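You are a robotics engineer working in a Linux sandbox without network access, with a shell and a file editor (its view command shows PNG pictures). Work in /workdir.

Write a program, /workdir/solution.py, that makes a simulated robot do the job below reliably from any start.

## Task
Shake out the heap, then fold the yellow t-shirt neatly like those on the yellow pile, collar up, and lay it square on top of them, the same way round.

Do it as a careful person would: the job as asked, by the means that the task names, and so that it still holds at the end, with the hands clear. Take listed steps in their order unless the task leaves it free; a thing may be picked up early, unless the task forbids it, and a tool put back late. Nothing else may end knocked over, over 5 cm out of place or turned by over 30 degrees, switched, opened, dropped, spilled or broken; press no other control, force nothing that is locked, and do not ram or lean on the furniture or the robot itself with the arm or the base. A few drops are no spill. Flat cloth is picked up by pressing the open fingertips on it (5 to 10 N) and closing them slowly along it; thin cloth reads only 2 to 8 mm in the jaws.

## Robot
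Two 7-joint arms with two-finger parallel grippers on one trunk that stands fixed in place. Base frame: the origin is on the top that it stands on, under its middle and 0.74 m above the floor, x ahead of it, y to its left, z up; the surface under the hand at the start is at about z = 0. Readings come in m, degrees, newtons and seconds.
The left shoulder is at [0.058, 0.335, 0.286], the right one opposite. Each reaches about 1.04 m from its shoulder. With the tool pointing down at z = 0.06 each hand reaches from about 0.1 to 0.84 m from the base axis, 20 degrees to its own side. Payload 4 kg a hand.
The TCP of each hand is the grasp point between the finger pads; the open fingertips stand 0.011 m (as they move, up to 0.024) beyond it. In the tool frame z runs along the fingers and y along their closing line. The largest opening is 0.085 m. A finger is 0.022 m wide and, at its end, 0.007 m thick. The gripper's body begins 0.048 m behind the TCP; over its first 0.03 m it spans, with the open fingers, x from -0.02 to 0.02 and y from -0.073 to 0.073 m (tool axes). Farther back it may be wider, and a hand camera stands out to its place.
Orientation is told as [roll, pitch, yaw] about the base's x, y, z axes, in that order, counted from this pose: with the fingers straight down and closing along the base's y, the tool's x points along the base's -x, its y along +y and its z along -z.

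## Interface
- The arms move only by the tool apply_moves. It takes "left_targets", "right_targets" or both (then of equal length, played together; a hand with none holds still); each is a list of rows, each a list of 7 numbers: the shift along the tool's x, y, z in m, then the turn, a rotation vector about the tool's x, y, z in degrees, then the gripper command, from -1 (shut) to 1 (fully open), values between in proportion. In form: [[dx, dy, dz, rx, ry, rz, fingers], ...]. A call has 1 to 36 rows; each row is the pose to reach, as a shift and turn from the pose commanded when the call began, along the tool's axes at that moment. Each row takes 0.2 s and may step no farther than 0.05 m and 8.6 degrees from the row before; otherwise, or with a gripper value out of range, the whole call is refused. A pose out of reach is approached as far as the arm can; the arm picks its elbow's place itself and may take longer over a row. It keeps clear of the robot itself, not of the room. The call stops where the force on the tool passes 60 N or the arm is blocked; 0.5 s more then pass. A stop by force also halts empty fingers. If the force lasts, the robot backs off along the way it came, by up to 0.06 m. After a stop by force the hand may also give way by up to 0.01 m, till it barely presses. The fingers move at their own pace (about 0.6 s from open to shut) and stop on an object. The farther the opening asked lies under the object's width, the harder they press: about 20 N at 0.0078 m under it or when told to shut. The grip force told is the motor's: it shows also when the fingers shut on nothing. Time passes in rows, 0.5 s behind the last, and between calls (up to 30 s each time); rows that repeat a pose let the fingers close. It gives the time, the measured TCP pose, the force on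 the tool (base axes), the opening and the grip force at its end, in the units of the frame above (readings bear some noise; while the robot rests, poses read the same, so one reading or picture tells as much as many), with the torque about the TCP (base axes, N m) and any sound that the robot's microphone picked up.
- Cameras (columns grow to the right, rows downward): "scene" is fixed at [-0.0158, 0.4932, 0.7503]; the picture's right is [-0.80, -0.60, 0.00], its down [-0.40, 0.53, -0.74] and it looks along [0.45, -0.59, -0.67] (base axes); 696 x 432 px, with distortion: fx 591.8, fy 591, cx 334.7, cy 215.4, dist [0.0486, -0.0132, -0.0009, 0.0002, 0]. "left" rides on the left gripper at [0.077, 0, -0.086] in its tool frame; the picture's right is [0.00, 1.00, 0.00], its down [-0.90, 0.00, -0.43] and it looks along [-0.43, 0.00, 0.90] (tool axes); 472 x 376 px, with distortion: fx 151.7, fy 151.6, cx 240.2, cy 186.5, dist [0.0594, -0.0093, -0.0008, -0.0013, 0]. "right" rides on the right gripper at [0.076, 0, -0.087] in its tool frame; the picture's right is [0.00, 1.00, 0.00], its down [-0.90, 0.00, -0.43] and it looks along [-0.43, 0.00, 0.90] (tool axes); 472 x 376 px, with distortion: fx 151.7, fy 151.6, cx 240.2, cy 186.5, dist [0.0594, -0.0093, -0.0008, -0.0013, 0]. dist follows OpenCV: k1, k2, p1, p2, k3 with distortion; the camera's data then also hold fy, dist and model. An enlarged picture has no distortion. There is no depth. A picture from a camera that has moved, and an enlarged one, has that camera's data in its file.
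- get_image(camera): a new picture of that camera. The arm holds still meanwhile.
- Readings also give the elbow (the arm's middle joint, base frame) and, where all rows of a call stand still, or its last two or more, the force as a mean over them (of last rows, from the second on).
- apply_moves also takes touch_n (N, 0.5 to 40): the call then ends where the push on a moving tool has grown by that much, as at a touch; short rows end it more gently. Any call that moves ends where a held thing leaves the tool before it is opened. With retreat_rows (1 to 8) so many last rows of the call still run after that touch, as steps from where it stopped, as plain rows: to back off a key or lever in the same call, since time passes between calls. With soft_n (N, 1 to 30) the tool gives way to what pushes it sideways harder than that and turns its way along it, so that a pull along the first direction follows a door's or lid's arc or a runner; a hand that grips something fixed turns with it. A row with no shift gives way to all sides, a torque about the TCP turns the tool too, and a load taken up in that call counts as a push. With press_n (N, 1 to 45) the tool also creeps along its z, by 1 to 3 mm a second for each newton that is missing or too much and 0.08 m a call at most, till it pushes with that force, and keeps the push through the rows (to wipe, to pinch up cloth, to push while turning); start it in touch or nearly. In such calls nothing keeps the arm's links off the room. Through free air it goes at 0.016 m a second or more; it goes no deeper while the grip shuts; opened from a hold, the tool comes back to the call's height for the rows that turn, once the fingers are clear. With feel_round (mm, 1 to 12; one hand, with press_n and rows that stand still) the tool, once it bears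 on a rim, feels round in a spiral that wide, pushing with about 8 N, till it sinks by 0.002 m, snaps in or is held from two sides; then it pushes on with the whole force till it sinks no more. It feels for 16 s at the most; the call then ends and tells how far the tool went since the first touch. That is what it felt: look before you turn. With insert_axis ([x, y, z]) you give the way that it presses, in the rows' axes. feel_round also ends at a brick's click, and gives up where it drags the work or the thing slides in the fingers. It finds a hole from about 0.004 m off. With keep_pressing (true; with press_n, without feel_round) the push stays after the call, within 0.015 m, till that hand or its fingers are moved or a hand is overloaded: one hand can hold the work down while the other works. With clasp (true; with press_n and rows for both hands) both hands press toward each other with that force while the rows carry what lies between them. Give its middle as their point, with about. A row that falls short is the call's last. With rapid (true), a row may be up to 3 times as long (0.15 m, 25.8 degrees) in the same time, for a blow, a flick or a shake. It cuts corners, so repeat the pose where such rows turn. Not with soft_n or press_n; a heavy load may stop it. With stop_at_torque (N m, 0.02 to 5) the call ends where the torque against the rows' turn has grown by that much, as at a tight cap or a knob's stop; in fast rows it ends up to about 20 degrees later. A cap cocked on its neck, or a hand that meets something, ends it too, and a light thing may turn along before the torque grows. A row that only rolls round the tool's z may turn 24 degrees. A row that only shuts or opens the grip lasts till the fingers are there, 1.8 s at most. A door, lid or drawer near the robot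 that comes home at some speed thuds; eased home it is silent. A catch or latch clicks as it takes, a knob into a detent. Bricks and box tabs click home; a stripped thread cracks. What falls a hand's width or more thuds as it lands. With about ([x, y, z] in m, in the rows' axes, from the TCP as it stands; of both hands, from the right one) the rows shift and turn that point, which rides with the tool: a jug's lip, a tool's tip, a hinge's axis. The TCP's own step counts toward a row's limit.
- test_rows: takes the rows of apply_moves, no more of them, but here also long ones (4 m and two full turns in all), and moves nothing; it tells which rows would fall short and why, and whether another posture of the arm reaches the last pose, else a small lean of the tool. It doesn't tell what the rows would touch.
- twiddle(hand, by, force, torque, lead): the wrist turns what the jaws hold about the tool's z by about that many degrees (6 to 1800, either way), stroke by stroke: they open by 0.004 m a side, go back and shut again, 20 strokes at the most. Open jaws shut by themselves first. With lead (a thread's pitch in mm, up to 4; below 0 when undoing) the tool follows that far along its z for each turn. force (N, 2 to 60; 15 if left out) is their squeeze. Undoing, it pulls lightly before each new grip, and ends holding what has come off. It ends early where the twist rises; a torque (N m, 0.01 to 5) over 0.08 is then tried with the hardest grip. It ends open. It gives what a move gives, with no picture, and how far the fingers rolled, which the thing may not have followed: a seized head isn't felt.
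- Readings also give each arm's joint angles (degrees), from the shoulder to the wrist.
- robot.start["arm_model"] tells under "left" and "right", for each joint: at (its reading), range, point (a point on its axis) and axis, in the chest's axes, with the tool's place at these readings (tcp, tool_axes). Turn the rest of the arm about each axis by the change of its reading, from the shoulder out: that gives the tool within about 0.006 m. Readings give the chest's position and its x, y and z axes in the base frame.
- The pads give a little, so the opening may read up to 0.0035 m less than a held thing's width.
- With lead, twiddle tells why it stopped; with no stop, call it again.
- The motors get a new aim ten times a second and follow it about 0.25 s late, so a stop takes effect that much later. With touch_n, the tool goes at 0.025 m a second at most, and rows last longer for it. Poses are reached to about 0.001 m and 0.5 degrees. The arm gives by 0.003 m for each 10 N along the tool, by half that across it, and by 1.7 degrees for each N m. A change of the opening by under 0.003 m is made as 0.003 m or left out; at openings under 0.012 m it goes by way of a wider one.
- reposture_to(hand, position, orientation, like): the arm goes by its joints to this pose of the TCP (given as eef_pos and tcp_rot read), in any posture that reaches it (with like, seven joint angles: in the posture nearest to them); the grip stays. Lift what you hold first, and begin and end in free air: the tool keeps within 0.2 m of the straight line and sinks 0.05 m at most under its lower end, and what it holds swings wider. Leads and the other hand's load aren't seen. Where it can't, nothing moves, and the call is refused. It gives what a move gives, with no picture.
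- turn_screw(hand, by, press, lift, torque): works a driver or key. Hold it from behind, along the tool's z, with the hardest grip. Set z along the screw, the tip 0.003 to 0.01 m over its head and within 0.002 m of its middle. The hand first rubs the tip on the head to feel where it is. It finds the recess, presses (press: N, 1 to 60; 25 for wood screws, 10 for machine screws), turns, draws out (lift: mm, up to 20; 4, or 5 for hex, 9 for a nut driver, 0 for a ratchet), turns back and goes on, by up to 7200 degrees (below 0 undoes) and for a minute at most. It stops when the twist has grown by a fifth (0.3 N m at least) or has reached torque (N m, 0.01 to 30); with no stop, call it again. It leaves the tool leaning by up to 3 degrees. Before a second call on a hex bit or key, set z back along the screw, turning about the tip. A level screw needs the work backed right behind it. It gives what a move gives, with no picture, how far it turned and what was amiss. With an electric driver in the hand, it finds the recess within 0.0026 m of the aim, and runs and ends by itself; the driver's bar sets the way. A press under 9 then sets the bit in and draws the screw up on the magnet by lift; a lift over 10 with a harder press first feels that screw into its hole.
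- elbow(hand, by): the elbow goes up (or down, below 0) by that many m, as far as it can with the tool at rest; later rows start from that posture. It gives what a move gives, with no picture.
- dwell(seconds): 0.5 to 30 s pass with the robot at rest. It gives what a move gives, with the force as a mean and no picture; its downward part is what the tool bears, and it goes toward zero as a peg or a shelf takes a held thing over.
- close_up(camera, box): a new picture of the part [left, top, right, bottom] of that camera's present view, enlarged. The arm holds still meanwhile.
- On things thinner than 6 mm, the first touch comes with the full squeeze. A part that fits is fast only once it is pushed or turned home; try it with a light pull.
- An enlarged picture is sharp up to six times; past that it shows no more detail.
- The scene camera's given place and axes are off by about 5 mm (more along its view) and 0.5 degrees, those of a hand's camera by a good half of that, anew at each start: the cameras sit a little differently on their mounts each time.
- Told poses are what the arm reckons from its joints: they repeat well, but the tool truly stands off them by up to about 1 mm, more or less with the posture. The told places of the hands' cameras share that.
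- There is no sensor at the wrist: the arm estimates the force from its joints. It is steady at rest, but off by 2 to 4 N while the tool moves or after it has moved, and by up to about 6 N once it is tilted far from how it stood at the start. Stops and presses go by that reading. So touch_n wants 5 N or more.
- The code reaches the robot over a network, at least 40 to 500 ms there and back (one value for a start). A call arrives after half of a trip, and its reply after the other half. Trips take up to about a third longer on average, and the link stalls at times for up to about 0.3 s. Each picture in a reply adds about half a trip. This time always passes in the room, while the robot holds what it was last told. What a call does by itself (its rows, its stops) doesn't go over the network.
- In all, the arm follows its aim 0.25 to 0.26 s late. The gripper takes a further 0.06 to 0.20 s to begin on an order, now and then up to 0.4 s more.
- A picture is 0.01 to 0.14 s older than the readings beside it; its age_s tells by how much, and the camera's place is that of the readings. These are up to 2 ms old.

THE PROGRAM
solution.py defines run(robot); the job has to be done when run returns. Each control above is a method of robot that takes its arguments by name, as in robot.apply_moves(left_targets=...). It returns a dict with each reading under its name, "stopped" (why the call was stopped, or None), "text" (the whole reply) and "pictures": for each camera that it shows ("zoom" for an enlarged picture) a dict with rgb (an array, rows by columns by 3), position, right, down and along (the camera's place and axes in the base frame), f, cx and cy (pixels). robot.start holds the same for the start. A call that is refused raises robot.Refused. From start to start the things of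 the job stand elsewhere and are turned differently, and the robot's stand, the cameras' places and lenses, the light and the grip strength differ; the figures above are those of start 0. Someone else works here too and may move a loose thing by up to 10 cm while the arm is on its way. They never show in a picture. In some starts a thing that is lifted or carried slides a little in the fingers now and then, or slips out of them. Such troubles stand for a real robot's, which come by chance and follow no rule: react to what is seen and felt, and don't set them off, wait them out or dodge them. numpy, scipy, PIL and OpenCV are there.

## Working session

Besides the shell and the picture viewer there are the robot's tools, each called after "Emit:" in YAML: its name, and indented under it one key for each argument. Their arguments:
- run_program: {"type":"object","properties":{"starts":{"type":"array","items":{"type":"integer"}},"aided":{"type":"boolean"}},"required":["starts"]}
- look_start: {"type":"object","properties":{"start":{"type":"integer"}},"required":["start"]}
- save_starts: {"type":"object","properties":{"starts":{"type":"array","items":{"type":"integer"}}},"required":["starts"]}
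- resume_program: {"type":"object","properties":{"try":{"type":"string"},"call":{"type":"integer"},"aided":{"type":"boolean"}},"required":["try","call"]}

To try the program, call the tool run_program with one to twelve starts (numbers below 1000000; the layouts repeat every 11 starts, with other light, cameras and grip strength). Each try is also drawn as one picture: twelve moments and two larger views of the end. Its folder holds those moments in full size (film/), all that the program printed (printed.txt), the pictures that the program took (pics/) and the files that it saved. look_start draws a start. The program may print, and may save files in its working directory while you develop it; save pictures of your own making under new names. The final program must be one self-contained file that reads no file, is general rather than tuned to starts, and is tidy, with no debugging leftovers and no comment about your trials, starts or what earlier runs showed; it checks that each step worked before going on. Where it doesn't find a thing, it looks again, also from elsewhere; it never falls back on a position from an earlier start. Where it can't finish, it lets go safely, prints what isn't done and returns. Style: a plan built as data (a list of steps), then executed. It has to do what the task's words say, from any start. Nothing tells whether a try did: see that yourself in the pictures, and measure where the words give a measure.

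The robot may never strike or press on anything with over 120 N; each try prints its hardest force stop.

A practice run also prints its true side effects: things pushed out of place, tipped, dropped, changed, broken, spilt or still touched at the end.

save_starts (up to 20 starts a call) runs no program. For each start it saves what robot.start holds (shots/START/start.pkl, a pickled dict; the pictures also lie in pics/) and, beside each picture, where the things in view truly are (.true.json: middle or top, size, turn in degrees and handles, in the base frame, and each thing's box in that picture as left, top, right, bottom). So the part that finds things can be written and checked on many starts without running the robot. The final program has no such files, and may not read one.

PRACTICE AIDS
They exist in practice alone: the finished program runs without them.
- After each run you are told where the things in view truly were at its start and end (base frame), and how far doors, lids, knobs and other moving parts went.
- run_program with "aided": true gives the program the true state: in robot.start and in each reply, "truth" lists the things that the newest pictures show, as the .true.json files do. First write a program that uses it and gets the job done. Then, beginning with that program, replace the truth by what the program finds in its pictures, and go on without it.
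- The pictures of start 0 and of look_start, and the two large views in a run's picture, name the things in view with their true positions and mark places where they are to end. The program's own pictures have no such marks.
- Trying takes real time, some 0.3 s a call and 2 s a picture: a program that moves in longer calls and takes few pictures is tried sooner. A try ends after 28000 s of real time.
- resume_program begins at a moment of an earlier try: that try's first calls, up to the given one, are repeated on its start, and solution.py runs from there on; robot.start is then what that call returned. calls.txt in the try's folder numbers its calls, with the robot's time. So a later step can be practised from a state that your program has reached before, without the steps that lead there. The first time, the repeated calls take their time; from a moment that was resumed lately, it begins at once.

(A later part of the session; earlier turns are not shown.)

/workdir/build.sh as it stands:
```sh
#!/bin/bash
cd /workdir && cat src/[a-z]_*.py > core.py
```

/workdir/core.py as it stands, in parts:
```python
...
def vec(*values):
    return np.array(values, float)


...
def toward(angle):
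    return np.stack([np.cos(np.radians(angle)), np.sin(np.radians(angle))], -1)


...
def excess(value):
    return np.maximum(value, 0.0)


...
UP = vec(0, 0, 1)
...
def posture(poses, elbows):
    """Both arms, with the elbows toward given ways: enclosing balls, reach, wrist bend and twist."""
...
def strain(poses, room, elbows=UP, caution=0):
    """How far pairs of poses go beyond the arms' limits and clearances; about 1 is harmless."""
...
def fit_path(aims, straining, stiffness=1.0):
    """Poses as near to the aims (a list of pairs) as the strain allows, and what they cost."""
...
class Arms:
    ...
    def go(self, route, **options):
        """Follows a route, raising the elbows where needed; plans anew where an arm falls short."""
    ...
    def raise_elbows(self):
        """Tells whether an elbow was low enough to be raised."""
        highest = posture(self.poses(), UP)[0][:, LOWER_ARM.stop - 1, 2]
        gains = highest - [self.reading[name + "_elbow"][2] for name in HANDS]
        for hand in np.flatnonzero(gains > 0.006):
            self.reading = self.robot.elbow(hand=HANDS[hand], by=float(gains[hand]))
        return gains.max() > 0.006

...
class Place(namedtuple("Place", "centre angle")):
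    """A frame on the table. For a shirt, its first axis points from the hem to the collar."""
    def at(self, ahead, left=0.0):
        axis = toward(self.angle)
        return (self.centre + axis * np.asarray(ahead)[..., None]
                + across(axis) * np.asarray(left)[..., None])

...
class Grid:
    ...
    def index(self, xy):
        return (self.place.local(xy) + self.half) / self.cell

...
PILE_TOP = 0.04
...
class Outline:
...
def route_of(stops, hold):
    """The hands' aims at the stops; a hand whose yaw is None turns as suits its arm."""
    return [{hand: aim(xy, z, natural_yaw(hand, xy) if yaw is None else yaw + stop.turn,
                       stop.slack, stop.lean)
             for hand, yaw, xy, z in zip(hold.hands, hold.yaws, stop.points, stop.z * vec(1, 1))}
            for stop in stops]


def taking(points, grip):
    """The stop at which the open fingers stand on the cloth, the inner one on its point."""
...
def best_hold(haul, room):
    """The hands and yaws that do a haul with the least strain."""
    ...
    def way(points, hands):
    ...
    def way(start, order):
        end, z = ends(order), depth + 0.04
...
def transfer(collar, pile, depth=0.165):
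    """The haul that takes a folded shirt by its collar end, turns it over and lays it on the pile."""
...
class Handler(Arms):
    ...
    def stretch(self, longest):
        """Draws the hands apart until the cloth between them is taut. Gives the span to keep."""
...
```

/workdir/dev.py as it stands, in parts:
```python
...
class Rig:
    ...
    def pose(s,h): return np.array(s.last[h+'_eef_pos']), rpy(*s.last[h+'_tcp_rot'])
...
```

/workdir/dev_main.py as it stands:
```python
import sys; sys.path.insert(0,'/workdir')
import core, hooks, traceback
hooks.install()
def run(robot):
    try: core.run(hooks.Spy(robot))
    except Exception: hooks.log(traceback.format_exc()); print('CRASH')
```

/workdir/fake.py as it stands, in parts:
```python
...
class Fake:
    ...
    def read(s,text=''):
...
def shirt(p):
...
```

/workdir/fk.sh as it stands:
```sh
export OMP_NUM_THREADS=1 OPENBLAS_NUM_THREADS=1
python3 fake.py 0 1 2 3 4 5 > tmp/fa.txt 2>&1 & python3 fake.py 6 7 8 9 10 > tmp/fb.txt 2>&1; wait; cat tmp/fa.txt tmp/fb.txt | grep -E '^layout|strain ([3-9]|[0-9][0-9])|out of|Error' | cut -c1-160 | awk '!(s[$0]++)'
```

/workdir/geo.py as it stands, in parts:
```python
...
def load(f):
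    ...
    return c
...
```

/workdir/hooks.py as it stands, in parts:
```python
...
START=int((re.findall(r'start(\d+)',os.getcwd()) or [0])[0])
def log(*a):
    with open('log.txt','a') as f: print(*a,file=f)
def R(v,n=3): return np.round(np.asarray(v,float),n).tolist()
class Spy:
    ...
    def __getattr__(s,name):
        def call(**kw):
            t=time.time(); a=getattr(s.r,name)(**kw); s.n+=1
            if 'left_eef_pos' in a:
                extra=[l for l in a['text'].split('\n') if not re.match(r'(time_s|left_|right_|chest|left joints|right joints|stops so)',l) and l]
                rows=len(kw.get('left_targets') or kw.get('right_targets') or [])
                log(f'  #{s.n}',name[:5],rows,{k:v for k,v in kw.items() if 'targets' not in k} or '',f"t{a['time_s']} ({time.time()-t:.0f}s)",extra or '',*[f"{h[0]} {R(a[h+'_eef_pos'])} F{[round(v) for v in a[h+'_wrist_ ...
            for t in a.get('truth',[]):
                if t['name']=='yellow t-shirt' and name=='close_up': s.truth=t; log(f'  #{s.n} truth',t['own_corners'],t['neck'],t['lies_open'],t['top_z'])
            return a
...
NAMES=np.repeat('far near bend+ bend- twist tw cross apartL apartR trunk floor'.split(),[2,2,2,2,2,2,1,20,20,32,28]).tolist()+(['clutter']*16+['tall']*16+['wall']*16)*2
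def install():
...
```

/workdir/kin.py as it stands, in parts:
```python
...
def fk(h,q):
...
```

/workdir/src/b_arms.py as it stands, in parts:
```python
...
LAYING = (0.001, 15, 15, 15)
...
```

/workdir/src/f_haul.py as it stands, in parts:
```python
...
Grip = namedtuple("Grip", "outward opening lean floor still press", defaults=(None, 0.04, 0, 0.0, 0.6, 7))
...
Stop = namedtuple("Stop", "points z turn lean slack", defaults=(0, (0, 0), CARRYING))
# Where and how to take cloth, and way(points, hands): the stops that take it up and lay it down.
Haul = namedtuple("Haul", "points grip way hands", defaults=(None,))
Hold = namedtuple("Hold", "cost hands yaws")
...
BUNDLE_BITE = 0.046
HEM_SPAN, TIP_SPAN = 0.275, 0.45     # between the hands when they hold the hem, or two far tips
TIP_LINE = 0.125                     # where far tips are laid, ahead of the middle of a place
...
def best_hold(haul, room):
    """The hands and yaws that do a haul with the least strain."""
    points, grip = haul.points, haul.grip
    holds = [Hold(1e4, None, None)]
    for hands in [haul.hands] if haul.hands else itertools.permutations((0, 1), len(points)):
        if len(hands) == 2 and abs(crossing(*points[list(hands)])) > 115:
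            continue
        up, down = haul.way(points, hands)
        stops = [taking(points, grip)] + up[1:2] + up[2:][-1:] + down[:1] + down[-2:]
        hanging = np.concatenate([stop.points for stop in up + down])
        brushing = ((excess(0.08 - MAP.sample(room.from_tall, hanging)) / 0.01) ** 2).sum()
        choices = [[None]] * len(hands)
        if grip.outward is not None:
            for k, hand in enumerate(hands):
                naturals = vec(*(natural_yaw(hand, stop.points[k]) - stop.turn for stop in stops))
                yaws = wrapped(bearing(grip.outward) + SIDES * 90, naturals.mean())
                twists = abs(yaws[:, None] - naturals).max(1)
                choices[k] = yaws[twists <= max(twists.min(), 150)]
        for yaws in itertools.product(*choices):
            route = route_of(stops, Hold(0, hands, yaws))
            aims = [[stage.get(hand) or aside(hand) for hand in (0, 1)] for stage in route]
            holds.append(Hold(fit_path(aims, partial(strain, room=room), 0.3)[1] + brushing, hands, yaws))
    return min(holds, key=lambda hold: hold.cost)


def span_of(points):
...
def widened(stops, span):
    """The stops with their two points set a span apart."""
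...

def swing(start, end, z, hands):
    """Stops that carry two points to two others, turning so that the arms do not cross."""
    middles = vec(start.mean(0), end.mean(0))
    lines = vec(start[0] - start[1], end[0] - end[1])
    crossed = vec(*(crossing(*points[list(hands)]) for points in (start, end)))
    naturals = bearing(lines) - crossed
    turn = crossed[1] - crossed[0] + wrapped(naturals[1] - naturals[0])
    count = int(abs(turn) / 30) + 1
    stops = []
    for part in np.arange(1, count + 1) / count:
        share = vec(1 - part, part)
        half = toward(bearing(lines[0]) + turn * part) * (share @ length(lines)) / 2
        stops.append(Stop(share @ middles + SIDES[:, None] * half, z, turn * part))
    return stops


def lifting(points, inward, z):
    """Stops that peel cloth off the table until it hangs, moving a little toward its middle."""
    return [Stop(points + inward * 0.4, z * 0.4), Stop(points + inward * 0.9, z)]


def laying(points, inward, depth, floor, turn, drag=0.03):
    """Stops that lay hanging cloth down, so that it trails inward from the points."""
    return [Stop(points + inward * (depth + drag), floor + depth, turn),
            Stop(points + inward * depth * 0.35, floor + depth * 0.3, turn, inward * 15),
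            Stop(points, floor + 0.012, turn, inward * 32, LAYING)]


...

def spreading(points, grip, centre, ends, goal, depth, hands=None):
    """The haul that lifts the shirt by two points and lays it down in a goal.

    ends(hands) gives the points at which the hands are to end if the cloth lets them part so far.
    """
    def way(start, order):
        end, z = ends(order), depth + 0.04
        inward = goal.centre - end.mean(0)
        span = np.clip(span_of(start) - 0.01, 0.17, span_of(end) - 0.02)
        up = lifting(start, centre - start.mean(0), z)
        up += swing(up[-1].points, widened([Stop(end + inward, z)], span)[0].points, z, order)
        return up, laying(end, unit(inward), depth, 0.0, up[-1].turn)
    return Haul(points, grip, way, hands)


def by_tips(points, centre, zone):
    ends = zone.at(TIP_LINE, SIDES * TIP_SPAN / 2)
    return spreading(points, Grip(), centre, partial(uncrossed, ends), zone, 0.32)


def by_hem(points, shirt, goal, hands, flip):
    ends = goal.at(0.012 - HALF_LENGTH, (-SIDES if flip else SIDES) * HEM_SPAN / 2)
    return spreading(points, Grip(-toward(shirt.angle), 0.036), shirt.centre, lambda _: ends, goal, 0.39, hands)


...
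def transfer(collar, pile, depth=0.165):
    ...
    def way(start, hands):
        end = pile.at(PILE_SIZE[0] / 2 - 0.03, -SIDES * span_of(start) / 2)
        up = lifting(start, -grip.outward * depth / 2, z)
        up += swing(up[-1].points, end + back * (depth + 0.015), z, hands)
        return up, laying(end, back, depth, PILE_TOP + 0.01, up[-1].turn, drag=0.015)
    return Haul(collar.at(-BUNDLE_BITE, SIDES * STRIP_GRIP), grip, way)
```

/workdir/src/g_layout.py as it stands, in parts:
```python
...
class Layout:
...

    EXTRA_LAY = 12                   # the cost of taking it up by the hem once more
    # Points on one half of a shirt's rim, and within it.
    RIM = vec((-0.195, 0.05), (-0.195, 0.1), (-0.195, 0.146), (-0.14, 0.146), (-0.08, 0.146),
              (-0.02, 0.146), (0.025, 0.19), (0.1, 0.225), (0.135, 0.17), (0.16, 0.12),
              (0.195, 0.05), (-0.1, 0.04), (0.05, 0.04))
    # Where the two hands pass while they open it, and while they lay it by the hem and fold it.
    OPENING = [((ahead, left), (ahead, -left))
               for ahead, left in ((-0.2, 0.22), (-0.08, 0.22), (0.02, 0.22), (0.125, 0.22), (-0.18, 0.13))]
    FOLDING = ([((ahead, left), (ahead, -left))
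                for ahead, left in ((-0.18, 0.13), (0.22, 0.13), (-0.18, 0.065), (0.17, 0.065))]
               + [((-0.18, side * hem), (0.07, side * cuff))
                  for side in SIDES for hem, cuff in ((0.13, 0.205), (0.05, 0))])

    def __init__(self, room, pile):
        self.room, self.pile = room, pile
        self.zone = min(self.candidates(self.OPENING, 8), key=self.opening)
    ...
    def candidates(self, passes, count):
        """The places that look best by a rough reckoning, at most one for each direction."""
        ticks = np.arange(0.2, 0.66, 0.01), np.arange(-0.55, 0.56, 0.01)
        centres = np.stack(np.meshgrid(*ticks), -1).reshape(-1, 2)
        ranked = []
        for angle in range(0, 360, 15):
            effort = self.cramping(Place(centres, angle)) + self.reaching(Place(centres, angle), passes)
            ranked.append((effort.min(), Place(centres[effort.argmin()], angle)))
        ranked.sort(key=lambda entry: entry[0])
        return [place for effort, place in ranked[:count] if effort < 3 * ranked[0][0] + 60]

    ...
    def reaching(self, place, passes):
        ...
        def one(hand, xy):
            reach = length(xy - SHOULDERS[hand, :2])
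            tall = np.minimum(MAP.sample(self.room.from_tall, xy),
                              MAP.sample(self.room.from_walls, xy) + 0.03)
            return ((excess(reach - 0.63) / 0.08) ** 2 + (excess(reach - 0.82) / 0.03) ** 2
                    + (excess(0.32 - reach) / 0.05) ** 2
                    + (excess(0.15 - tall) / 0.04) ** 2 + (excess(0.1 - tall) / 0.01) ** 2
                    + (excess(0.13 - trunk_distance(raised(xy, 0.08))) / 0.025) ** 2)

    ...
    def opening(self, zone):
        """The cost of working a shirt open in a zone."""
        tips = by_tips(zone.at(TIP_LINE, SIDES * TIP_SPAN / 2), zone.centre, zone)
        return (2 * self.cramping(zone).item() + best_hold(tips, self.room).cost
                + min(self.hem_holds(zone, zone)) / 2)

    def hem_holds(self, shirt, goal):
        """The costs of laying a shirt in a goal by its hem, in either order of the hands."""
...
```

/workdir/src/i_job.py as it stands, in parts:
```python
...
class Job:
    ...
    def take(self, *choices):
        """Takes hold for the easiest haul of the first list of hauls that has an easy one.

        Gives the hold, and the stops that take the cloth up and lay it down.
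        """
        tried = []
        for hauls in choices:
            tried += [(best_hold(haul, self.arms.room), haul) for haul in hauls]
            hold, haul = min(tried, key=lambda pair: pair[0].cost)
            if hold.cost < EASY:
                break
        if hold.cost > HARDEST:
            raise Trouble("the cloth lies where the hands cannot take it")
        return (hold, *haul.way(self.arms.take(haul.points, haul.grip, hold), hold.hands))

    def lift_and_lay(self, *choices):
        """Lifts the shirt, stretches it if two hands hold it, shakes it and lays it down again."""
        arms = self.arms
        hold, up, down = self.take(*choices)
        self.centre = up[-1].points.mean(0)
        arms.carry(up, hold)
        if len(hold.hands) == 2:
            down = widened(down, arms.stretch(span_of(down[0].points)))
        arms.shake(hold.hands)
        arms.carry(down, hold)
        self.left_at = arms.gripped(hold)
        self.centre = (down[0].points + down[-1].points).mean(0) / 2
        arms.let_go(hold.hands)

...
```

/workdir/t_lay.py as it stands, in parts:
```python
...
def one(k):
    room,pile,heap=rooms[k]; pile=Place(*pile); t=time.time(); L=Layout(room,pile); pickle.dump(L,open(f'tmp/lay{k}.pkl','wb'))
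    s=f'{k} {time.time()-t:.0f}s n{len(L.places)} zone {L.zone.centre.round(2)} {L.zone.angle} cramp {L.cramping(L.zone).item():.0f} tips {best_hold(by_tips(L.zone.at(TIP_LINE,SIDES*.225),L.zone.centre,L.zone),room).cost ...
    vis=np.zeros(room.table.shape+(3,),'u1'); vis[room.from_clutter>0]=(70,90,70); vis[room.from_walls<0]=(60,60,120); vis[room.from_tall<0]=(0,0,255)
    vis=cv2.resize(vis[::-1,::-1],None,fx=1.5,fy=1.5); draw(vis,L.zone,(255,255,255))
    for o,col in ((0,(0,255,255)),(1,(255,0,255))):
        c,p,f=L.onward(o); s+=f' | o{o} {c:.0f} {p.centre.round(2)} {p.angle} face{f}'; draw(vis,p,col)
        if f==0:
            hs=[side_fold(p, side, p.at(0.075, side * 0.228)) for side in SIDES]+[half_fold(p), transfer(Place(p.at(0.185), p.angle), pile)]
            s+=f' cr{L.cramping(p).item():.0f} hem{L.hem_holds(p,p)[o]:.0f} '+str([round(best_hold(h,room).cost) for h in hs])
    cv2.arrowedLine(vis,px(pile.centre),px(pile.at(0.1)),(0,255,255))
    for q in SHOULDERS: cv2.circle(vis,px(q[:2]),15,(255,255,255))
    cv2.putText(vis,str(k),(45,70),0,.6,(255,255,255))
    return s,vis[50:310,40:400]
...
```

```bash
cd /workdir && cat > t_tr.py <<'EOF'
import sys,pickle
from core import *
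import core
from hooks import NAMES,R
rooms=pickle.load(open('tmp/rooms.pkl','rb'))
def fit_from(aims,straining,lean,stiff=0.3):
    # multi-start by shifting the aims' start
    return fit_path(aims,straining,stiff)
def show(k,c,ang,hands=None):
    room,pile,heap=rooms[k]; pile=Place(*pile); shirt=Place(vec(*c),ang)
    haul=transfer(Place(shirt.at(0.185),ang),pile)._replace(hands=hands); hold=best_hold(haul,room); print(k,c,ang,'pile',R(pile.centre),round(pile.angle),hold)
    if hold.hands is None: return
    up,down=haul.way(haul.points,hold.hands); stops=[taking(haul.points,haul.grip)]+up[1:2]+up[2:][-1:]+down[:1]+down[-2:]
    aims=[[st[h] for h in (0,1)] for st in route_of(stops,hold)]
    path,c=fit_path(aims,partial(strain,room=room),.3); s=strain(path,room)
    for a,p,x in zip(aims,path,s):
        _,r,b,t=posture(p,UP)
        print('  ',R(p[0,:3],2),R(p[0,3:],0),'aim',R(a[0].pose[3:],0),'|',R(p[1,:3],2),R(p[1,3:],0),'aim',R(a[1].pose[3:],0),'r',R(r,2),'b',R(b,0),'tw',R(t,0),[(NAMES[i]+str(i),round(x[i],1)) for i in np.flatnonzero(x>1)])
if __name__=='__main__':
    for k in (1,9):
        for c,a in (((.33,.16),225),((.37,.18),135),((.32,.18),30)):
            for hands in ((0,1),(1,0)): show(k,c,a,hands)
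EOF
python3 t_tr.py
```

```text
1 (0.33, 0.16) 225 pile [0.247, 0.491] -29 Hold(cost=10000.0, hands=None, yaws=None)
1 (0.33, 0.16) 225 pile [0.247, 0.491] -29 Hold(cost=np.float64(59.1382570736422), hands=(1, 0), yaws=(np.float64(315.0), np.float64(135.0)))
   [0.17, 0.09, 0.02] [134.0, 19.0, 6.0] aim [135.0, 13.0, 13.0] | [0.26, -0.0, 0.02] [318.0, -9.0, 33.0] aim [315.0, 13.0, 13.0] r [0.28, 0.29] b [24.0, 33.0] tw [79.0, 59.0] [('clutter115', np.float64(1.5))]
   [0.24, 0.16, 0.25] [140.0, -12.0, 1.0] aim [135.0, 0.0, 0.0] | [0.33, 0.07, 0.26] [318.0, 0.0, 28.0] aim [315.0, 0.0, 0.0] r [0.43, 0.45] b [77.0, 46.0] tw [-6.0, 112.0] []
   [0.18, 0.6, 0.25] [30.0, -49.0, 75.0] aim [61.0, 0.0, 0.0] | [0.12, 0.49, 0.26] [246.0, 30.0, 31.0] aim [241.0, 0.0, 0.0] r [0.31, 0.7] b [89.0, 62.0] tw [-92.0, -42.0] []
   [0.18, 0.6, 0.21] [-1.0, -48.0, 88.0] aim [61.0, 0.0, 0.0] | [0.12, 0.49, 0.22] [220.0, 16.0, 28.0] aim [241.0, 0.0, 0.0] r [0.31, 0.7] b [89.0, 61.0] tw [-104.0, -57.0] [('far1', np.float64(1.4)), ('trunk77', np.float64(1.5))]
   [0.29, 0.54, 0.1] [56.0, -27.0, 34.0] aim [61.0, -13.0, 7.0] | [0.23, 0.43, 0.1] [240.0, 3.0, 33.0] aim [241.0, -13.0, 7.0] r [0.38, 0.61] b [60.0, 26.0] tw [-97.0, -8.0] []
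   [0.34, 0.51, 0.06] [52.0, -15.0, 10.0] aim [61.0, -28.0, 15.0] | [0.28, 0.4, 0.06] [231.0, -33.0, 31.0] aim [241.0, -28.0, 15.0] r [0.4, 0.7] b [46.0, 69.0] tw [-132.0, 12.0] []
1 (0.37, 0.18) 135 pile [0.247, 0.491] -29 Hold(cost=np.float64(141.19037435233702), hands=(0, 1), yaws=(np.float64(225.0), np.float64(225.0)))
   [0.21, 0.25, 0.02] [243.0, 34.0, 35.0] aim [225.0, 13.0, -13.0] | [0.3, 0.34, 0.02] [236.0, 19.0, -1.0] aim [225.0, 13.0, -13.0] r [0.27, 0.7] b [40.0, 70.0] tw [204.0, -29.0] [('near2', np.float64(2.1)), ('twist8', np.float64(8.6)), ('trunk64', np.float64(1.7))]
   [0.28, 0.18, 0.26] [227.0, 12.0, 14.0] aim [225.0, 0.0, 0.0] | [0.37, 0.27, 0.25] [227.0, -5.0, 14.0] aim [225.0, 0.0, 0.0] r [0.4, 0.69] b [71.0, 82.0] tw [111.0, -9.0] [('cross12', np.float64(1.5))]
   [0.12, 0.49, 0.25] [234.0, 18.0, 6.0] aim [241.0, 0.0, 0.0] | [0.18, 0.6, 0.25] [242.0, -11.0, 57.0] aim [241.0, 0.0, 0.0] r [0.31, 0.7] b [73.0, 32.0] tw [-62.0, 8.0] []
   [0.12, 0.49, 0.22] [235.0, 14.0, 4.0] aim [241.0, 0.0, 0.0] | [0.18, 0.6, 0.21] [240.0, -13.0, 56.0] aim [241.0, 0.0, 0.0] r [0.28, 0.7] b [63.0, 32.0] tw [-52.0, 10.0] []
   [0.23, 0.43, 0.1] [235.0, -16.0, 38.0] aim [241.0, -13.0, 7.0] | [0.29, 0.54, 0.1] [233.0, -30.0, 66.0] aim [241.0, -13.0, 7.0] r [0.28, 0.7] b [52.0, 53.0] tw [109.0, -23.0] []
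   [0.28, 0.4, 0.06] [229.0, -29.0, 47.0] aim [241.0, -28.0, 15.0] | [0.34, 0.51, 0.06] [225.0, 4.0, 38.0] aim [241.0, -28.0, 15.0] r [0.4, 0.7] b [68.0, 36.0] tw [97.0, -15.0] []
1 (0.37, 0.18) 135 pile [0.247, 0.491] -29 Hold(cost=np.float64(57.67406806151008), hands=(1, 0), yaws=(np.float64(225.0), np.float64(225.0)))
   [0.3, 0.34, 0.02] [229.0, 1.0, -26.0] aim [225.0, 13.0, -13.0] | [0.21, 0.25, 0.02] [205.0, -1.0, -16.0] aim [225.0, 13.0, -13.0] r [0.28, 0.7] b [30.0, 90.0] tw [-22.0, -53.0] [('far1', np.float64(1.0)), ('clutter114', np.float64(1.3)), ('clutter116', np.float64(1.8))]
   [0.37, 0.27, 0.25] [223.0, -16.0, 15.0] aim [225.0, 0.0, 0.0] | [0.28, 0.18, 0.26] [223.0, 5.0, 7.0] aim [225.0, 0.0, 0.0] r [0.51, 0.59] b [88.0, 69.0] tw [65.0, -25.0] []
   [0.18, 0.6, 0.25] [233.0, -41.0, 77.0] aim [241.0, 0.0, 0.0] | [0.12, 0.49, 0.26] [241.0, 30.0, 31.0] aim [241.0, 0.0, 0.0] r [0.28, 0.7] b [86.0, 62.0] tw [117.0, -47.0] []
   [0.18, 0.6, 0.21] [224.0, -37.0, 95.0] aim [241.0, 0.0, 0.0] | [0.12, 0.49, 0.22] [239.0, 11.0, 28.0] aim [241.0, 0.0, 0.0] r [0.28, 0.7] b [87.0, 59.0] tw [136.0, -34.0] [('trunk77', np.float64(1.1))]
   [0.29, 0.54, 0.1] [236.0, -28.0, 26.0] aim [241.0, -13.0, 7.0] | [0.23, 0.43, 0.1] [239.0, -6.0, 22.0] aim [241.0, -13.0, 7.0] r [0.4, 0.68] b [60.0, 57.0] tw [70.0, -8.0] []
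   [0.34, 0.51, 0.06] [243.0, -32.0, 12.0] aim [241.0, -28.0, 15.0] | [0.28, 0.4, 0.06] [237.0, -22.0, 24.0] aim [241.0, -28.0, 15.0] r [0.48, 0.7] b [67.0, 66.0] tw [62.0, 8.0] []
1 (0.32, 0.18) 30 pile [0.247, 0.491] -29 Hold(cost=np.float64(47.92318007921442), hands=(0, 1), yaws=(np.float64(120.0), np.float64(120.0)))
   [0.43, 0.32, 0.02] [120.0, -16.0, -8.0] aim [120.0, -16.0, -9.0] | [0.5, 0.21, 0.02] [97.0, -18.0, 17.0] aim [120.0, -16.0, -9.0] r [0.47, 0.7] b [52.0, 76.0] tw [-70.0, -115.0] []
   [0.34, 0.27, 0.25] [117.0, 11.0, 1.0] aim [120.0, 0.0, 0.0] | [0.41, 0.16, 0.25] [118.0, 1.0, 15.0] aim [120.0, 0.0, 0.0] r [0.38, 0.61] b [58.0, 66.0] tw [-42.0, -108.0] []
   [0.12, 0.49, 0.26] [219.0, 41.0, 6.0] aim [241.0, 0.0, 0.0] | [0.18, 0.6, 0.25] [243.0, -2.0, 55.0] aim [241.0, 0.0, 0.0] r [0.3, 0.7] b [83.0, 29.0] tw [-114.0, -5.0] []
   [0.12, 0.49, 0.22] [202.0, 30.0, 1.0] aim [241.0, 0.0, 0.0] | [0.18, 0.6, 0.21] [241.0, -1.0, 53.0] aim [241.0, 0.0, 0.0] r [0.28, 0.7] b [71.0, 28.0] tw [-115.0, -8.0] []
   [0.23, 0.43, 0.1] [238.0, -16.0, 38.0] aim [241.0, -13.0, 7.0] | [0.29, 0.54, 0.1] [235.0, -30.0, 65.0] aim [241.0, -13.0, 7.0] r [0.28, 0.7] b [52.0, 52.0] tw [112.0, 4.0] []
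   [0.28, 0.4, 0.06] [224.0, -22.0, 47.0] aim [241.0, -28.0, 15.0] | [0.34, 0.51, 0.06] [226.0, 7.0, 36.0] aim [241.0, -28.0, 15.0] r [0.37, 0.7] b [62.0, 36.0] tw [100.0, -19.0] []
1 (0.32, 0.18) 30 pile [0.247, 0.491] -29 Hold(cost=10000.0, hands=None, yaws=None)
9 (0.33, 0.16) 225 pile [0.177, 0.513] -7 Hold(cost=10000.0, hands=None, yaws=None)
9 (0.33, 0.16) 225 pile [0.177, 0.513] -7 Hold(cost=np.float64(5532.679314817319), hands=(1, 0), yaws=(np.float64(315.0), np.float64(135.0)))
   [0.17, 0.09, 0.02] [158.0, 30.0, -4.0] aim [135.0, 13.0, 13.0] | [0.26, -0.0, 0.02] [338.0, 17.0, 11.0] aim [315.0, 13.0, 13.0] r [0.23, 0.29] b [30.0, 13.0] tw [61.0, 110.0] [('near2', np.float64(9.3))]
   [0.24, 0.16, 0.25] [161.0, -10.0, -10.0] aim [135.0, 0.0, 0.0] | [0.33, 0.07, 0.26] [332.0, -7.0, 10.0] aim [315.0, 0.0, 0.0] r [0.39, 0.55] b [71.0, 71.0] tw [3.0, 108.0] []
   [0.07, 0.59, 0.26] [-10.0, -143.0, -16.0] aim [83.0, 0.0, 0.0] | [0.06, 0.46, 0.26] [335.0, 11.0, 27.0] aim [263.0, 0.0, 0.0] r [0.46, 0.7] b [134.0, 65.0] tw [-180.0, 57.0] [('bend+4', np.float64(11.1)), ('twist8', np.float64(5.7)), ('apartL32', np.float64(3.0)), ('apartR34', np.float64(1.3)), ('apartR36', np.float64(3.0)), ('trunk74', np.float64(5.3)), ('floor93', np.float64(3.1)), ('floor94', np.float64(18.3)), ('clutter123', np.float64(5.1)), ('clutter124', np.float64(4.2))]
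   [0.07, 0.59, 0.21] [-70.0, -108.0, 85.0] aim [83.0, 0.0, 0.0] | [0.06, 0.46, 0.22] [316.0, 4.0, 22.0] aim [263.0, 0.0, 0.0] r [0.39, 0.71] b [116.0, 72.0] tw [-172.0, 44.0] [('far1', np.float64(3.9)), ('bend+4', np.float64(3.9)), ('twist8', np.float64(4.6)), ('trunk74', np.float64(3.3)), ('trunk77', np.float64(3.5)), ('floor93', np.float64(8.6)), ('floor94', np.float64(22.5)), ('floor95', np.float64(5.1)), ('clutter122', np.float64(2.9)), ('clutter123', np.float64(10.2)), ('clutter124', np.float64(10.2)), ('clutter125', np.float64(3.1))]
   [0.2, 0.58, 0.1] [50.0, -35.0, 43.0] aim [83.0, -15.0, 2.0] | [0.18, 0.45, 0.1] [268.0, 47.0, 11.0] aim [263.0, -15.0, 2.0] r [0.31, 0.73] b [59.0, 83.0] tw [-88.0, -16.0] [('far1', np.float64(7.8)), ('apartL19', np.float64(4.6)), ('apartR33', np.float64(3.7)), ('apartR35', np.float64(4.6)), ('trunk77', np.float64(3.4)), ('trunk78', np.float64(6.3)), ('trunk79', np.float64(3.5)), ('trunk84', np.float64(2.5))]
   [0.25, 0.57, 0.06] [45.0, -31.0, 109.0] aim [83.0, -32.0, 4.0] | [0.24, 0.44, 0.06] [259.0, 17.0, 13.0] aim [263.0, -32.0, 4.0] r [0.46, 0.71] b [101.0, 66.0] tw [-39.0, -8.0] [('far1', np.float64(3.2)), ('apartL17', np.float64(2.7)), ('apartL31', np.float64(2.1)), ('apartL32', np.float64(7.5)), ('apartR33', np.float64(2.7)), ('apartR42', np.float64(4.1)), ('apartR43', np.float64(7.5)), ('apartR44', np.float64(1.5)), ('floor86', np.float64(2.8)), ('floor88', np.float64(10.3)), ('floor89', np.float64(14.5)), ('floor90', np.float64(23.6)), ('floor91', np.float64(11.0)), ('floor92', np.float64(17.7)), ('floor93', np.float64(24.7)), ('floor94', np.float64(32.9)), ('floor95', np.float64(13.3)), ('clutter114', np.float64(2.7)), ('clutter116', np.float64(3.2)), ('clutter117', np.float64(1.1)), ('clutter119', np.float64(9.8)), ('clutter120',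 np.float64(1.0)), ('clutter121', np.float64(3.5)), ('clutter122', np.float64(1.1))]
9 (0.37, 0.18) 135 pile [0.177, 0.513] -7 Hold(cost=np.float64(192.49681057729597), hands=(0, 1), yaws=(np.float64(225.0), np.float64(225.0)))
   [0.21, 0.25, 0.02] [243.0, 34.0, 35.0] aim [225.0, 13.0, -13.0] | [0.3, 0.34, 0.02] [236.0, 19.0, -1.0] aim [225.0, 13.0, -13.0] r [0.27, 0.7] b [40.0, 70.0] tw [204.0, -29.0] [('near2', np.float64(2.1)), ('twist8', np.float64(8.6)), ('trunk64', np.float64(1.7))]
   [0.28, 0.18, 0.26] [239.0, 3.0, 11.0] aim [225.0, 0.0, 0.0] | [0.37, 0.27, 0.25] [226.0, -13.0, 18.0] aim [225.0, 0.0, 0.0] r [0.42, 0.69] b [73.0, 84.0] tw [109.0, -6.0] [('cross12', np.float64(1.5))]
   [0.06, 0.46, 0.26] [229.0, 3.0, 14.0] aim [263.0, 0.0, 0.0] | [0.07, 0.59, 0.25] [272.0, -37.0, 57.0] aim [263.0, 0.0, 0.0] r [0.3, 0.7] b [72.0, 46.0] tw [-62.0, 47.0] []
   [0.06, 0.46, 0.22] [234.0, 1.0, 3.0] aim [263.0, 0.0, 0.0] | [0.07, 0.59, 0.21] [265.0, -42.0, 59.0] aim [263.0, 0.0, 0.0] r [0.28, 0.7] b [65.0, 50.0] tw [-38.0, 37.0] []
   [0.18, 0.45, 0.1] [223.0, -34.0, 55.0] aim [263.0, -15.0, 2.0] | [0.2, 0.58, 0.1] [256.0, -18.0, 47.0] aim [263.0, -15.0, 2.0] r [0.32, 0.71] b [63.0, 43.0] tw [102.0, 27.0] [('far1', np.float64(3.0)), ('apartL18', np.float64(1.7)), ('apartL19', np.float64(1.8)), ('apartR42', np.float64(1.8))]
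   [0.24, 0.44, 0.06] [230.0, -24.0, 53.0] aim [263.0, -32.0, 4.0] | [0.25, 0.57, 0.06] [243.0, -5.0, 45.0] aim [263.0, -32.0, 4.0] r [0.34, 0.7] b [60.0, 34.0] tw [114.0, 9.0] [('far1', np.float64(1.9)), ('cross12', np.float64(1.4)), ('apartL18', np.float64(1.7)), ('apartR42', np.float64(1.7))]
9 (0.37, 0.18) 135 pile [0.177, 0.513] -7 Hold(cost=np.float64(212.3515937843087), hands=(1, 0), yaws=(np.float64(225.0), np.float64(225.0)))
   [0.3, 0.34, 0.02] [227.0, 0.0, -27.0] aim [225.0, 13.0, -13.0] | [0.21, 0.25, 0.02] [206.0, -1.0, -17.0] aim [225.0, 13.0, -13.0] r [0.29, 0.7] b [31.0, 90.0] tw [-23.0, -52.0] [('far1', np.float64(1.1))]
   [0.37, 0.27, 0.25] [228.0, -39.0, -0.0] aim [225.0, 0.0, 0.0] | [0.28, 0.18, 0.25] [221.0, -9.0, 7.0] aim [225.0, 0.0, 0.0] r [0.57, 0.62] b [106.0, 79.0] tw [54.0, -16.0] []
   [0.07, 0.59, 0.25] [271.0, -247.0, -17.0] aim [263.0, 0.0, 0.0] | [0.06, 0.46, 0.25] [251.0, -32.0, 30.0] aim [263.0, 0.0, 0.0] r [0.41, 0.7] b [110.0, 68.0] tw [-97.0, 5.0] [('bend+4', np.float64(1.6))]
   [0.07, 0.59, 0.21] [268.0, -248.0, -7.0] aim [263.0, 0.0, 0.0] | [0.06, 0.46, 0.22] [263.0, -41.0, 29.0] aim [263.0, 0.0, 0.0] r [0.43, 0.7] b [109.0, 71.0] tw [-98.0, 23.0] [('bend+4', np.float64(1.1))]
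   [0.2, 0.58, 0.1] [261.0, -68.0, -14.0] aim [263.0, -15.0, 2.0] | [0.18, 0.45, 0.1] [251.0, -18.0, 24.0] aim [263.0, -15.0, 2.0] r [0.54, 0.7] b [99.0, 62.0] tw [58.0, 9.0] []
   [0.25, 0.57, 0.06] [264.0, -36.0, 1.0] aim [263.0, -32.0, 4.0] | [0.24, 0.44, 0.06] [254.0, -21.0, 27.0] aim [263.0, -32.0, 4.0] r [0.46, 0.7] b [66.0, 61.0] tw [67.0, 22.0] []
9 (0.32, 0.18) 30 pile [0.177, 0.513] -7 Hold(cost=np.float64(89.85826737841779), hands=(0, 1), yaws=(np.float64(120.0), np.float64(120.0)))
   [0.43, 0.32, 0.02] [120.0, -16.0, -8.0] aim [120.0, -16.0, -9.0] | [0.5, 0.21, 0.02] [97.0, -18.0, 17.0] aim [120.0, -16.0, -9.0] r [0.47, 0.7] b [51.0, 76.0] tw [-70.0, -115.0] []
   [0.34, 0.27, 0.25] [116.0, -4.0, 6.0] aim [120.0, 0.0, 0.0] | [0.41, 0.16, 0.25] [119.0, -11.0, 20.0] aim [120.0, 0.0, 0.0] r [0.44, 0.62] b [73.0, 75.0] tw [-43.0, -98.0] []
   [0.06, 0.46, 0.26] [240.0, 2.0, 16.0] aim [263.0, 0.0, 0.0] | [0.07, 0.59, 0.25] [268.0, -40.0, 59.0] aim [263.0, 0.0, 0.0] r [0.29, 0.7] b [71.0, 48.0] tw [-50.0, 43.0] []
   [0.06, 0.46, 0.22] [235.0, 11.0, 3.0] aim [263.0, 0.0, 0.0] | [0.07, 0.59, 0.21] [264.0, -35.0, 55.0] aim [263.0, 0.0, 0.0] r [0.28, 0.7] b [68.0, 45.0] tw [-70.0, 39.0] []
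   [0.18, 0.45, 0.1] [223.0, -34.0, 55.0] aim [263.0, -15.0, 2.0] | [0.2, 0.58, 0.1] [253.0, -18.0, 47.0] aim [263.0, -15.0, 2.0] r [0.32, 0.71] b [63.0, 43.0] tw [101.0, 24.0] [('far1', np.float64(3.0)), ('apartL18', np.float64(1.8)), ('apartL19', np.float64(1.7)), ('apartR42', np.float64(1.8))]
   [0.24, 0.44, 0.06] [232.0, -24.0, 54.0] aim [263.0, -32.0, 4.0] | [0.25, 0.57, 0.06] [243.0, -6.0, 45.0] aim [263.0, -32.0, 4.0] r [0.34, 0.71] b [59.0, 34.0] tw [117.0, 9.0] [('far1', np.float64(2.1)), ('cross12', np.float64(1.4)), ('apartL18', np.float64(1.1)), ('apartL19', np.float64(1.3)), ('apartR42', np.float64(1.3))]
9 (0.32, 0.18) 30 pile [0.177, 0.513] -7 Hold(cost=10000.0, hands=None, yaws=None)
```

```bash
cd /workdir && python3 - <<'EOF'
def sub(path, a, b):
    s=open(path).read(); assert a in s,(path,a); open(path,'w').write(s.replace(a,b))
G='src/g_layout.py'; B='src/b_arms.py'; F='src/f_haul.py'; J='src/i_job.py'
sub(G,"np.arange(-0.55, 0.56, 0.01)","np.arange(-0.4, 0.41, 0.01)")
sub(G,"return ((excess(reach - 0.63) / 0.08) ** 2 + (excess(reach - 0.82) / 0.03) ** 2\n                    + (excess(0.32 - reach) / 0.05) ** 2\n","return ((excess(reach - 0.62) / 0.06) ** 2 + (excess(0.32 - reach) / 0.05) ** 2\n")
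sub(G,"+ min(self.hem_holds(zone, zone)) / 2)","+ min(self.hem_holds(zone, zone)) / 2 + (zone.centre[1] / 0.09) ** 2)")
sub(G,"((-0.2, 0.22), (-0.08, 0.22), (0.02, 0.22), (0.125, 0.22), (-0.18, 0.13))","((-0.2, 0.22), (-0.08, 0.205), (0.02, 0.205), (0.125, 0.205), (-0.18, 0.13))")
s=open(F).read()
s=s.replace('''# Where and how to take cloth, and way(points, hands): the stops that take it up and lay it down.
Haul = namedtuple("Haul", "points grip way hands", defaults=(None,))''','''# Where and how to take cloth; way(points, hands) gives the stops that take it up and lay it down.
# On the way it may be stretched to a span.
Haul = namedtuple("Haul", "points grip way hands span", defaults=(None, None))''')
s=s.replace('''HEM_SPAN, TIP_SPAN = 0.275, 0.45     # between the hands when they hold the hem, or two far tips''','''HEM_SPAN, TIP_SPAN = 0.275, 0.41     # between the hands when they lay the hem, or two far tips''')
s=s.replace('''        stops = [taking(points, grip)] + up[1:2] + up[2:][-1:] + down[:1] + down[-2:]
        hanging = np.concatenate([stop.points for stop in up + down])
''','''        stops = [taking(points, grip)] + up[1:] + down
        hanging = np.concatenate([stop.points for stop in stops])
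''')
a=s.index('def swing('); b=s.index('def lifting(')
s=s[:a]+s[a:b].replace('def swing(start, end, z, hands):','def swing(start, end, z, hands, lean=vec(0, 0)):').replace('z, turn * part))','z, turn * part, lean * part))')+s[b:]
s=s.replace('''def laying(points, inward, depth, floor, turn, drag=0.03):''','''def laying(points, inward, depth, floor, turn, drag=0.03, leans=(0, 15, 32)):''')
s=s.replace('''floor + depth, turn),
            Stop(points + inward * depth * 0.35, floor + depth * 0.3, turn, inward * 15),
            Stop(points, floor + 0.012, turn, inward * 32, LAYING)]''','''floor + depth, turn, inward * leans[0]),
            Stop(points + inward * depth * 0.35, floor + depth * 0.3, turn, inward * leans[1]),
            Stop(points, floor + 0.012, turn, inward * leans[2], LAYING)]''')
s=s.replace('''def spreading(points, grip, centre, ends, goal, depth, hands=None):''','''def spreading(points, grip, centre, ends, goal, depth, hands, longest):''')
s=s.replace('''    return Haul(points, grip, way, hands)
''','''    return Haul(points, grip, way, hands, longest)
''')
s=s.replace("partial(uncrossed, ends), zone, 0.32)","partial(uncrossed, ends), zone, 0.32, None, 0.45)")
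s=s.replace("    return spreading(points, Grip(-toward(shirt.angle), 0.036), shirt.centre, lambda _: ends, goal, 0.39, hands)",
"    grip = Grip(-toward(shirt.angle), 0.036)\n    return spreading(points, grip, shirt.centre, lambda _: ends, goal, 0.39, hands, HEM_SPAN)")
s=s.replace('''        up += swing(up[-1].points, end + back * (depth + 0.015), z, hands)
        return up, laying(end, back, depth, PILE_TOP + 0.01, up[-1].turn, drag=0.015)''','''        up += swing(up[-1].points, end, z, hands, back * 40)
        down = laying(end, back, depth, PILE_TOP + 0.01, up[-1].turn, 0.0, (50, 45, 40))
        return up + [down[0]._replace(z=z)], down''')
open(F,'w').write(s)
s=open(J).read()
s=s.replace('''        Gives the hold, and the stops that take the cloth up and lay it down.''','''        Gives the haul, the hold, and the stops that take the cloth up and lay it down.''')
s=s.replace("return (hold, *haul.way(","return (haul, hold, *haul.way(")
s=s.replace("        hold, up, down = self.take(*choices)","        haul, hold, up, down = self.take(*choices)")
s=s.replace("        hold, up, down = self.take(","        _, hold, up, down = self.take(")
s=s.replace('''        if len(hold.hands) == 2:
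            down = widened(down, arms.stretch(span_of(down[0].points)))''','''        if haul.span:
            down = widened(down, min(arms.stretch(haul.span), span_of(down[0].points)))''')
open(J,'w').write(s)
sub('t_tr.py',"+up[1:2]+up[2:][-1:]+down[:1]+down[-2:]","+up[1:]+down")
sub('t_tr.py',"round(x[i],1)","float(round(x[i],1))")
sub('t_tr.py',"    if hold.hands is None: return","    if hold.hands is None or hold.cost>80: return")
sub('t_tr.py',"for k in (1,9):","for k in (9,):")
sub('t_lay.py',"SIDES*.225","SIDES*.205")
EOF
./build.sh; python3 t_tr.py
```

```text
9 (0.33, 0.16) 225 pile [0.177, 0.513] -7 Hold(cost=10000.0, hands=None, yaws=None)
9 (0.33, 0.16) 225 pile [0.177, 0.513] -7 Hold(cost=np.float64(430.1569617575172), hands=(1, 0), yaws=(np.float64(315.0), np.float64(135.0)))
9 (0.37, 0.18) 135 pile [0.177, 0.513] -7 Hold(cost=np.float64(473.56769570940054), hands=(0, 1), yaws=(np.float64(225.0), np.float64(225.0)))
9 (0.37, 0.18) 135 pile [0.177, 0.513] -7 Hold(cost=np.float64(22.619870200829737), hands=(1, 0), yaws=(np.float64(225.0), np.float64(225.0)))
   [0.3, 0.34, 0.02] [227.0, 0.0, -27.0] aim [225.0, 13.0, -13.0] | [0.21, 0.25, 0.02] [206.0, -1.0, -17.0] aim [225.0, 13.0, -13.0] r [0.29, 0.7] b [31.0, 90.0] tw [-23.0, -52.0] [('far1', 1.1)]
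   [0.37, 0.27, 0.26] [225.0, -6.0, -8.0] aim [225.0, 0.0, 0.0] | [0.28, 0.18, 0.25] [221.0, 0.0, 5.0] aim [225.0, 0.0, 0.0] r [0.46, 0.61] b [74.0, 75.0] tw [45.0, -25.0] []
   [0.31, 0.42, 0.26] [244.0, -22.0, -0.0] aim [244.0, -20.0, 2.0] | [0.26, 0.31, 0.25] [239.0, -16.0, 13.0] aim [244.0, -20.0, 2.0] r [0.48, 0.7] b [87.0, 87.0] tw [52.0, -4.0] []
   [0.25, 0.57, 0.26] [262.0, -38.0, 5.0] aim [263.0, -40.0, 5.0] | [0.24, 0.44, 0.25] [248.0, -29.0, 38.0] aim [263.0, -40.0, 5.0] r [0.51, 0.7] b [94.0, 69.0] tw [60.0, 18.0] []
   [0.09, 0.59, 0.26] [261.0, -41.0, 10.0] aim [263.0, -50.0, 6.0] | [0.07, 0.46, 0.25] [247.0, -46.0, 33.0] aim [263.0, -50.0, 6.0] r [0.39, 0.7] b [82.0, 73.0] tw [56.0, 11.0] []
   [0.09, 0.59, 0.22] [264.0, -47.0, 4.0] aim [263.0, -50.0, 6.0] | [0.07, 0.46, 0.21] [250.0, -42.0, 30.0] aim [263.0, -50.0, 6.0] r [0.39, 0.7] b [80.0, 71.0] tw [60.0, 13.0] []
   [0.2, 0.58, 0.1] [266.0, -43.0, -0.0] aim [263.0, -45.0, 5.0] | [0.18, 0.45, 0.1] [251.0, -34.0, 30.0] aim [263.0, -45.0, 5.0] r [0.44, 0.7] b [72.0, 66.0] tw [67.0, 23.0] []
   [0.25, 0.57, 0.06] [264.0, -40.0, 3.0] aim [263.0, -40.0, 5.0] | [0.24, 0.44, 0.06] [250.0, -28.0, 30.0] aim [263.0, -40.0, 5.0] r [0.46, 0.7] b [69.0, 63.0] tw [70.0, 25.0] []
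9 (0.32, 0.18) 30 pile [0.177, 0.513] -7 Hold(cost=np.float64(371.1706435811964), hands=(0, 1), yaws=(np.float64(120.0), np.float64(120.0)))
9 (0.32, 0.18) 30 pile [0.177, 0.513] -7 Hold(cost=10000.0, hands=None, yaws=None)
```

```bash
cd /workdir && export OMP_NUM_THREADS=1 OPENBLAS_NUM_THREADS=1; python3 t_lay.py; bash fk.sh;  grep -c elbow tmp/fake_*_?.txt | tr '\n' ' ' | sed 's/tmp.fake_//g;s/.txt//g'
```

```text
0 14s n18 zone [ 0.48 -0.02] 30 cramp 7 tips 7 | o0 88 [0.53 0.02] 270 face0 cr5 hem6 [101, 2, 11, 4] | o1 49 [ 0.46 -0.03] 240 face0 cr11 hem11 [1, 1, 6, 20]
1 15s n18 zone [0.37 0.18] 135 cramp 9 tips 1 | o0 130 [0.41 0.22] 300 face0 cr8 hem6 [41, 11, 10, 53] | o1 72 [0.33 0.16] 225 face0 cr12 hem15 [2, 14, 11, 19]
2 15s n18 zone [0.48 0.15] 315 cramp 0 tips 3 | o0 26 [0.49 0.12] 105 face0 cr1 hem12 [3, 1, 5, 5] | o1 20 [0.49 0.12] 105 face0 cr1 hem5 [3, 1, 5, 5]
3 15s n18 zone [0.5  0.19] 315 cramp 0 tips 3 | o0 66 [0.46 0.09] 270 face0 cr0 hem24 [1, 1, 6, 32] | o1 26 [0.48 0.07] 135 face0 cr2 hem10 [2, 6, 4, 3]
4 14s n18 zone [ 0.46 -0.01] 30 cramp 1 tips 6 | o0 56 [0.46 0.05] 270 face0 cr0 hem6 [1, 1, 7, 41] | o1 29 [ 0.4  -0.05] 240 face0 cr0 hem3 [2, 1, 4, 20]
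5 16s n18 zone [ 0.52 -0.01] 180 cramp 1 tips 5 | o0 66 [0.51 0.02] 270 face1 | o1 31 [ 0.49 -0.06] 180 face0 cr2 hem7 [5, 3, 8, 5]
6 17s n18 zone [ 0.45 -0.05] 105 cramp 35 tips 4 | o0 112 [ 0.27 -0.1 ] 270 face0 cr31 hem11 [4, 9, 10, 45] | o1 115 [ 0.37 -0.09] 195 face0 cr22 hem3 [8, 13, 15, 54]
7 15s n18 zone [ 0.34 -0.02] 195 cramp 7 tips 9 | o0 77 [ 0.3  -0.03] 75 face0 cr14 hem10 [21, 4, 5, 22] | o1 69 [ 0.36 -0.04] 120 face0 cr16 hem6 [1, 1, 9, 35]
8 15s n18 zone [ 0.38 -0.05] 120 cramp 8 tips 2 | o0 90 [ 0.3  -0.05] 75 face0 cr21 hem17 [16, 7, 8, 21] | o1 50 [0.46 0.01] 225 face0 cr12 hem12 [6, 1, 10, 9]
9 15s n18 zone [0.34 0.21] 135 cramp 0 tips 3 | o0 93 [0.41 0.24] 120 face0 cr1 hem25 [3, 25, 9, 65] | o1 52 [0.34 0.2 ] 150 face0 cr2 hem7 [2, 9, 16, 16]
10 15s n18 zone [ 0.23 -0.09] 255 cramp 12 tips 15 | o0 72 [ 0.26 -0.07] 255 face0 cr15 hem7 [2, 21, 10, 18] | o1 69 [ 0.26 -0.07] 255 face0 cr15 hem4 [2, 21, 10, 18]
layout 0 face 0 t 254 lays 6 ok
layout 0 face 1 t 266 lays 6 ok
layout 1 face 0 t 270 lays 6 ok
layout 1 face 1 t 242 lays 5 ok
  strain 3.5 tall 188 at 14 of 16 [[0.44, 0.44, 0.07, 120.8, -0.4, 1.09], [0.64, 0.26, 0.07, 99.27, -4.72, 42.31]]
layout 2 face 0 t 256 lays 6 ok
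layout 2 face 1 t 214 lays 5 ok
layout 3 face 0 t 295 lays 6 ok
layout 3 face 1 t 215 lays 5 ok
layout 4 face 0 t 289 lays 6 ok
layout 4 face 1 t 241 lays 5 ok
layout 5 face 0 t 240 lays 5 ok
  strain 4.2 wall 149 at 13 of 14 [[0.73, 0.12, 0.01, 257.27, 5.86, 5.78], [0.73, -0.14, 0.0, 299.13, 13.52, -20.46]]
layout 5 face 1 t 305 lays 7 ok
layout 6 face 0 t 321 lays 5 Trouble('a hand fell short')
  strain 3.9 tall 134 at 15 of 16 [[0.63, -0.22, 0.0, -7.77, 15.98, -7.69], [0.38, -0.28, 0.01, 207.97, 7.13, 2.95]]
  strain 3.8 near 2 at 3 of 5 [[0.31, 0.27, 0.1, 78.23, 91.62, 20.22], [0.34, 0.14, 0.1, 279.99, -37.68, -3.68]]
  #132 apply 10  t293.0 (0s) ['left hand out of reach row 0 J5 [129.0, 43.0, 78.0, 142.0, 175.0, -33.0, -130.0]']
  #145 apply 3  t319.0 (0s) ['left hand out of reach row 2 J5 [-72.0, -2.0, -55.0, 101.0, 173.0, -90.0, -145.0]']
  #146 apply 2  t320.0 (0s) ['left hand out of reach row 0 J5 [-72.0, -2.0, -55.0, 101.0, 173.0, -90.0, -145.0]']
  #147 apply 2  t321.0 (0s) ['left hand out of reach row 0 J5 [-72.0, -2.0, -55.0, 101.0, 173.0, -90.0, -145.0]']
layout 6 face 1 t 293 lays 6 ok
layout 7 face 0 t 255 lays 5 ok
layout 7 face 1 t 253 lays 6 ok
layout 8 face 0 t 254 lays 6 ok
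layout 8 face 1 t 263 lays 6 ok
layout 9 face 0 t 256 lays 6 ok
layout 9 face 1 t 260 lays 6 ok
layout 10 face 0 t 350 lays 6 ok
  #115 apply 2  t259.0 (0s) ['left hand out of reach row 1 J7 [19.0, 38.0, -97.0, 65.0, -138.0, -114.0, 175.0]']
  #118 apply 1  t266.0 (0s) ['left hand out of reach row 0 J7 [19.0, 38.0, -98.0, 65.0, -138.0, -114.0, 175.0]']
layout 10 face 1 t 314 lays 5 ok
  #101 apply 2  t222.8 (0s) ['left hand out of reach row 1 J7 [19.0, 38.0, -97.0, 65.0, -138.0, -114.0, 175.0]']
  #104 apply 1  t229.8 (0s) ['left hand out of reach row 0 J7 [19.0, 38.0, -98.0, 65.0, -138.0, -114.0, 175.0]']
0_0:4 0_1:5 10_0:20 10_1:19 1_0:6 1_1:5 2_0:2 2_1:2 3_0:6 3_1:2 4_0:9 4_1:7 5_0:5 5_1:6 6_0:27 6_1:10 7_0:12 7_1:5 8_0:6 8_1:5 9_0:3 9_1:3 
```

```bash
cd /workdir && python3 - <<'EOF'
s=open('hooks.py').read()
s=s.replace("            t=time.time(); a=getattr","            if time.time()-T0>LIMIT[0]: raise SystemError('dev time cap')\n            t=time.time(); a=getattr")
s=s.replace("def log(*a):","T0=time.time(); LIMIT=[1e9]\ndef log(*a):")
open('hooks.py','w').write(s)
open('dev_main.py','w').write('''import sys; sys.path.insert(0,'/workdir')
import core, hooks, traceback
hooks.install(); hooks.LIMIT[0]=45*60
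def run(robot):
    try: core.run(hooks.Spy(robot))
    except Exception as e: hooks.log(traceback.format_exc()); print('CRASH',repr(e)[:80])
''')
EOF
cp dev_main.py solution.py
```

```text
(no output)
```

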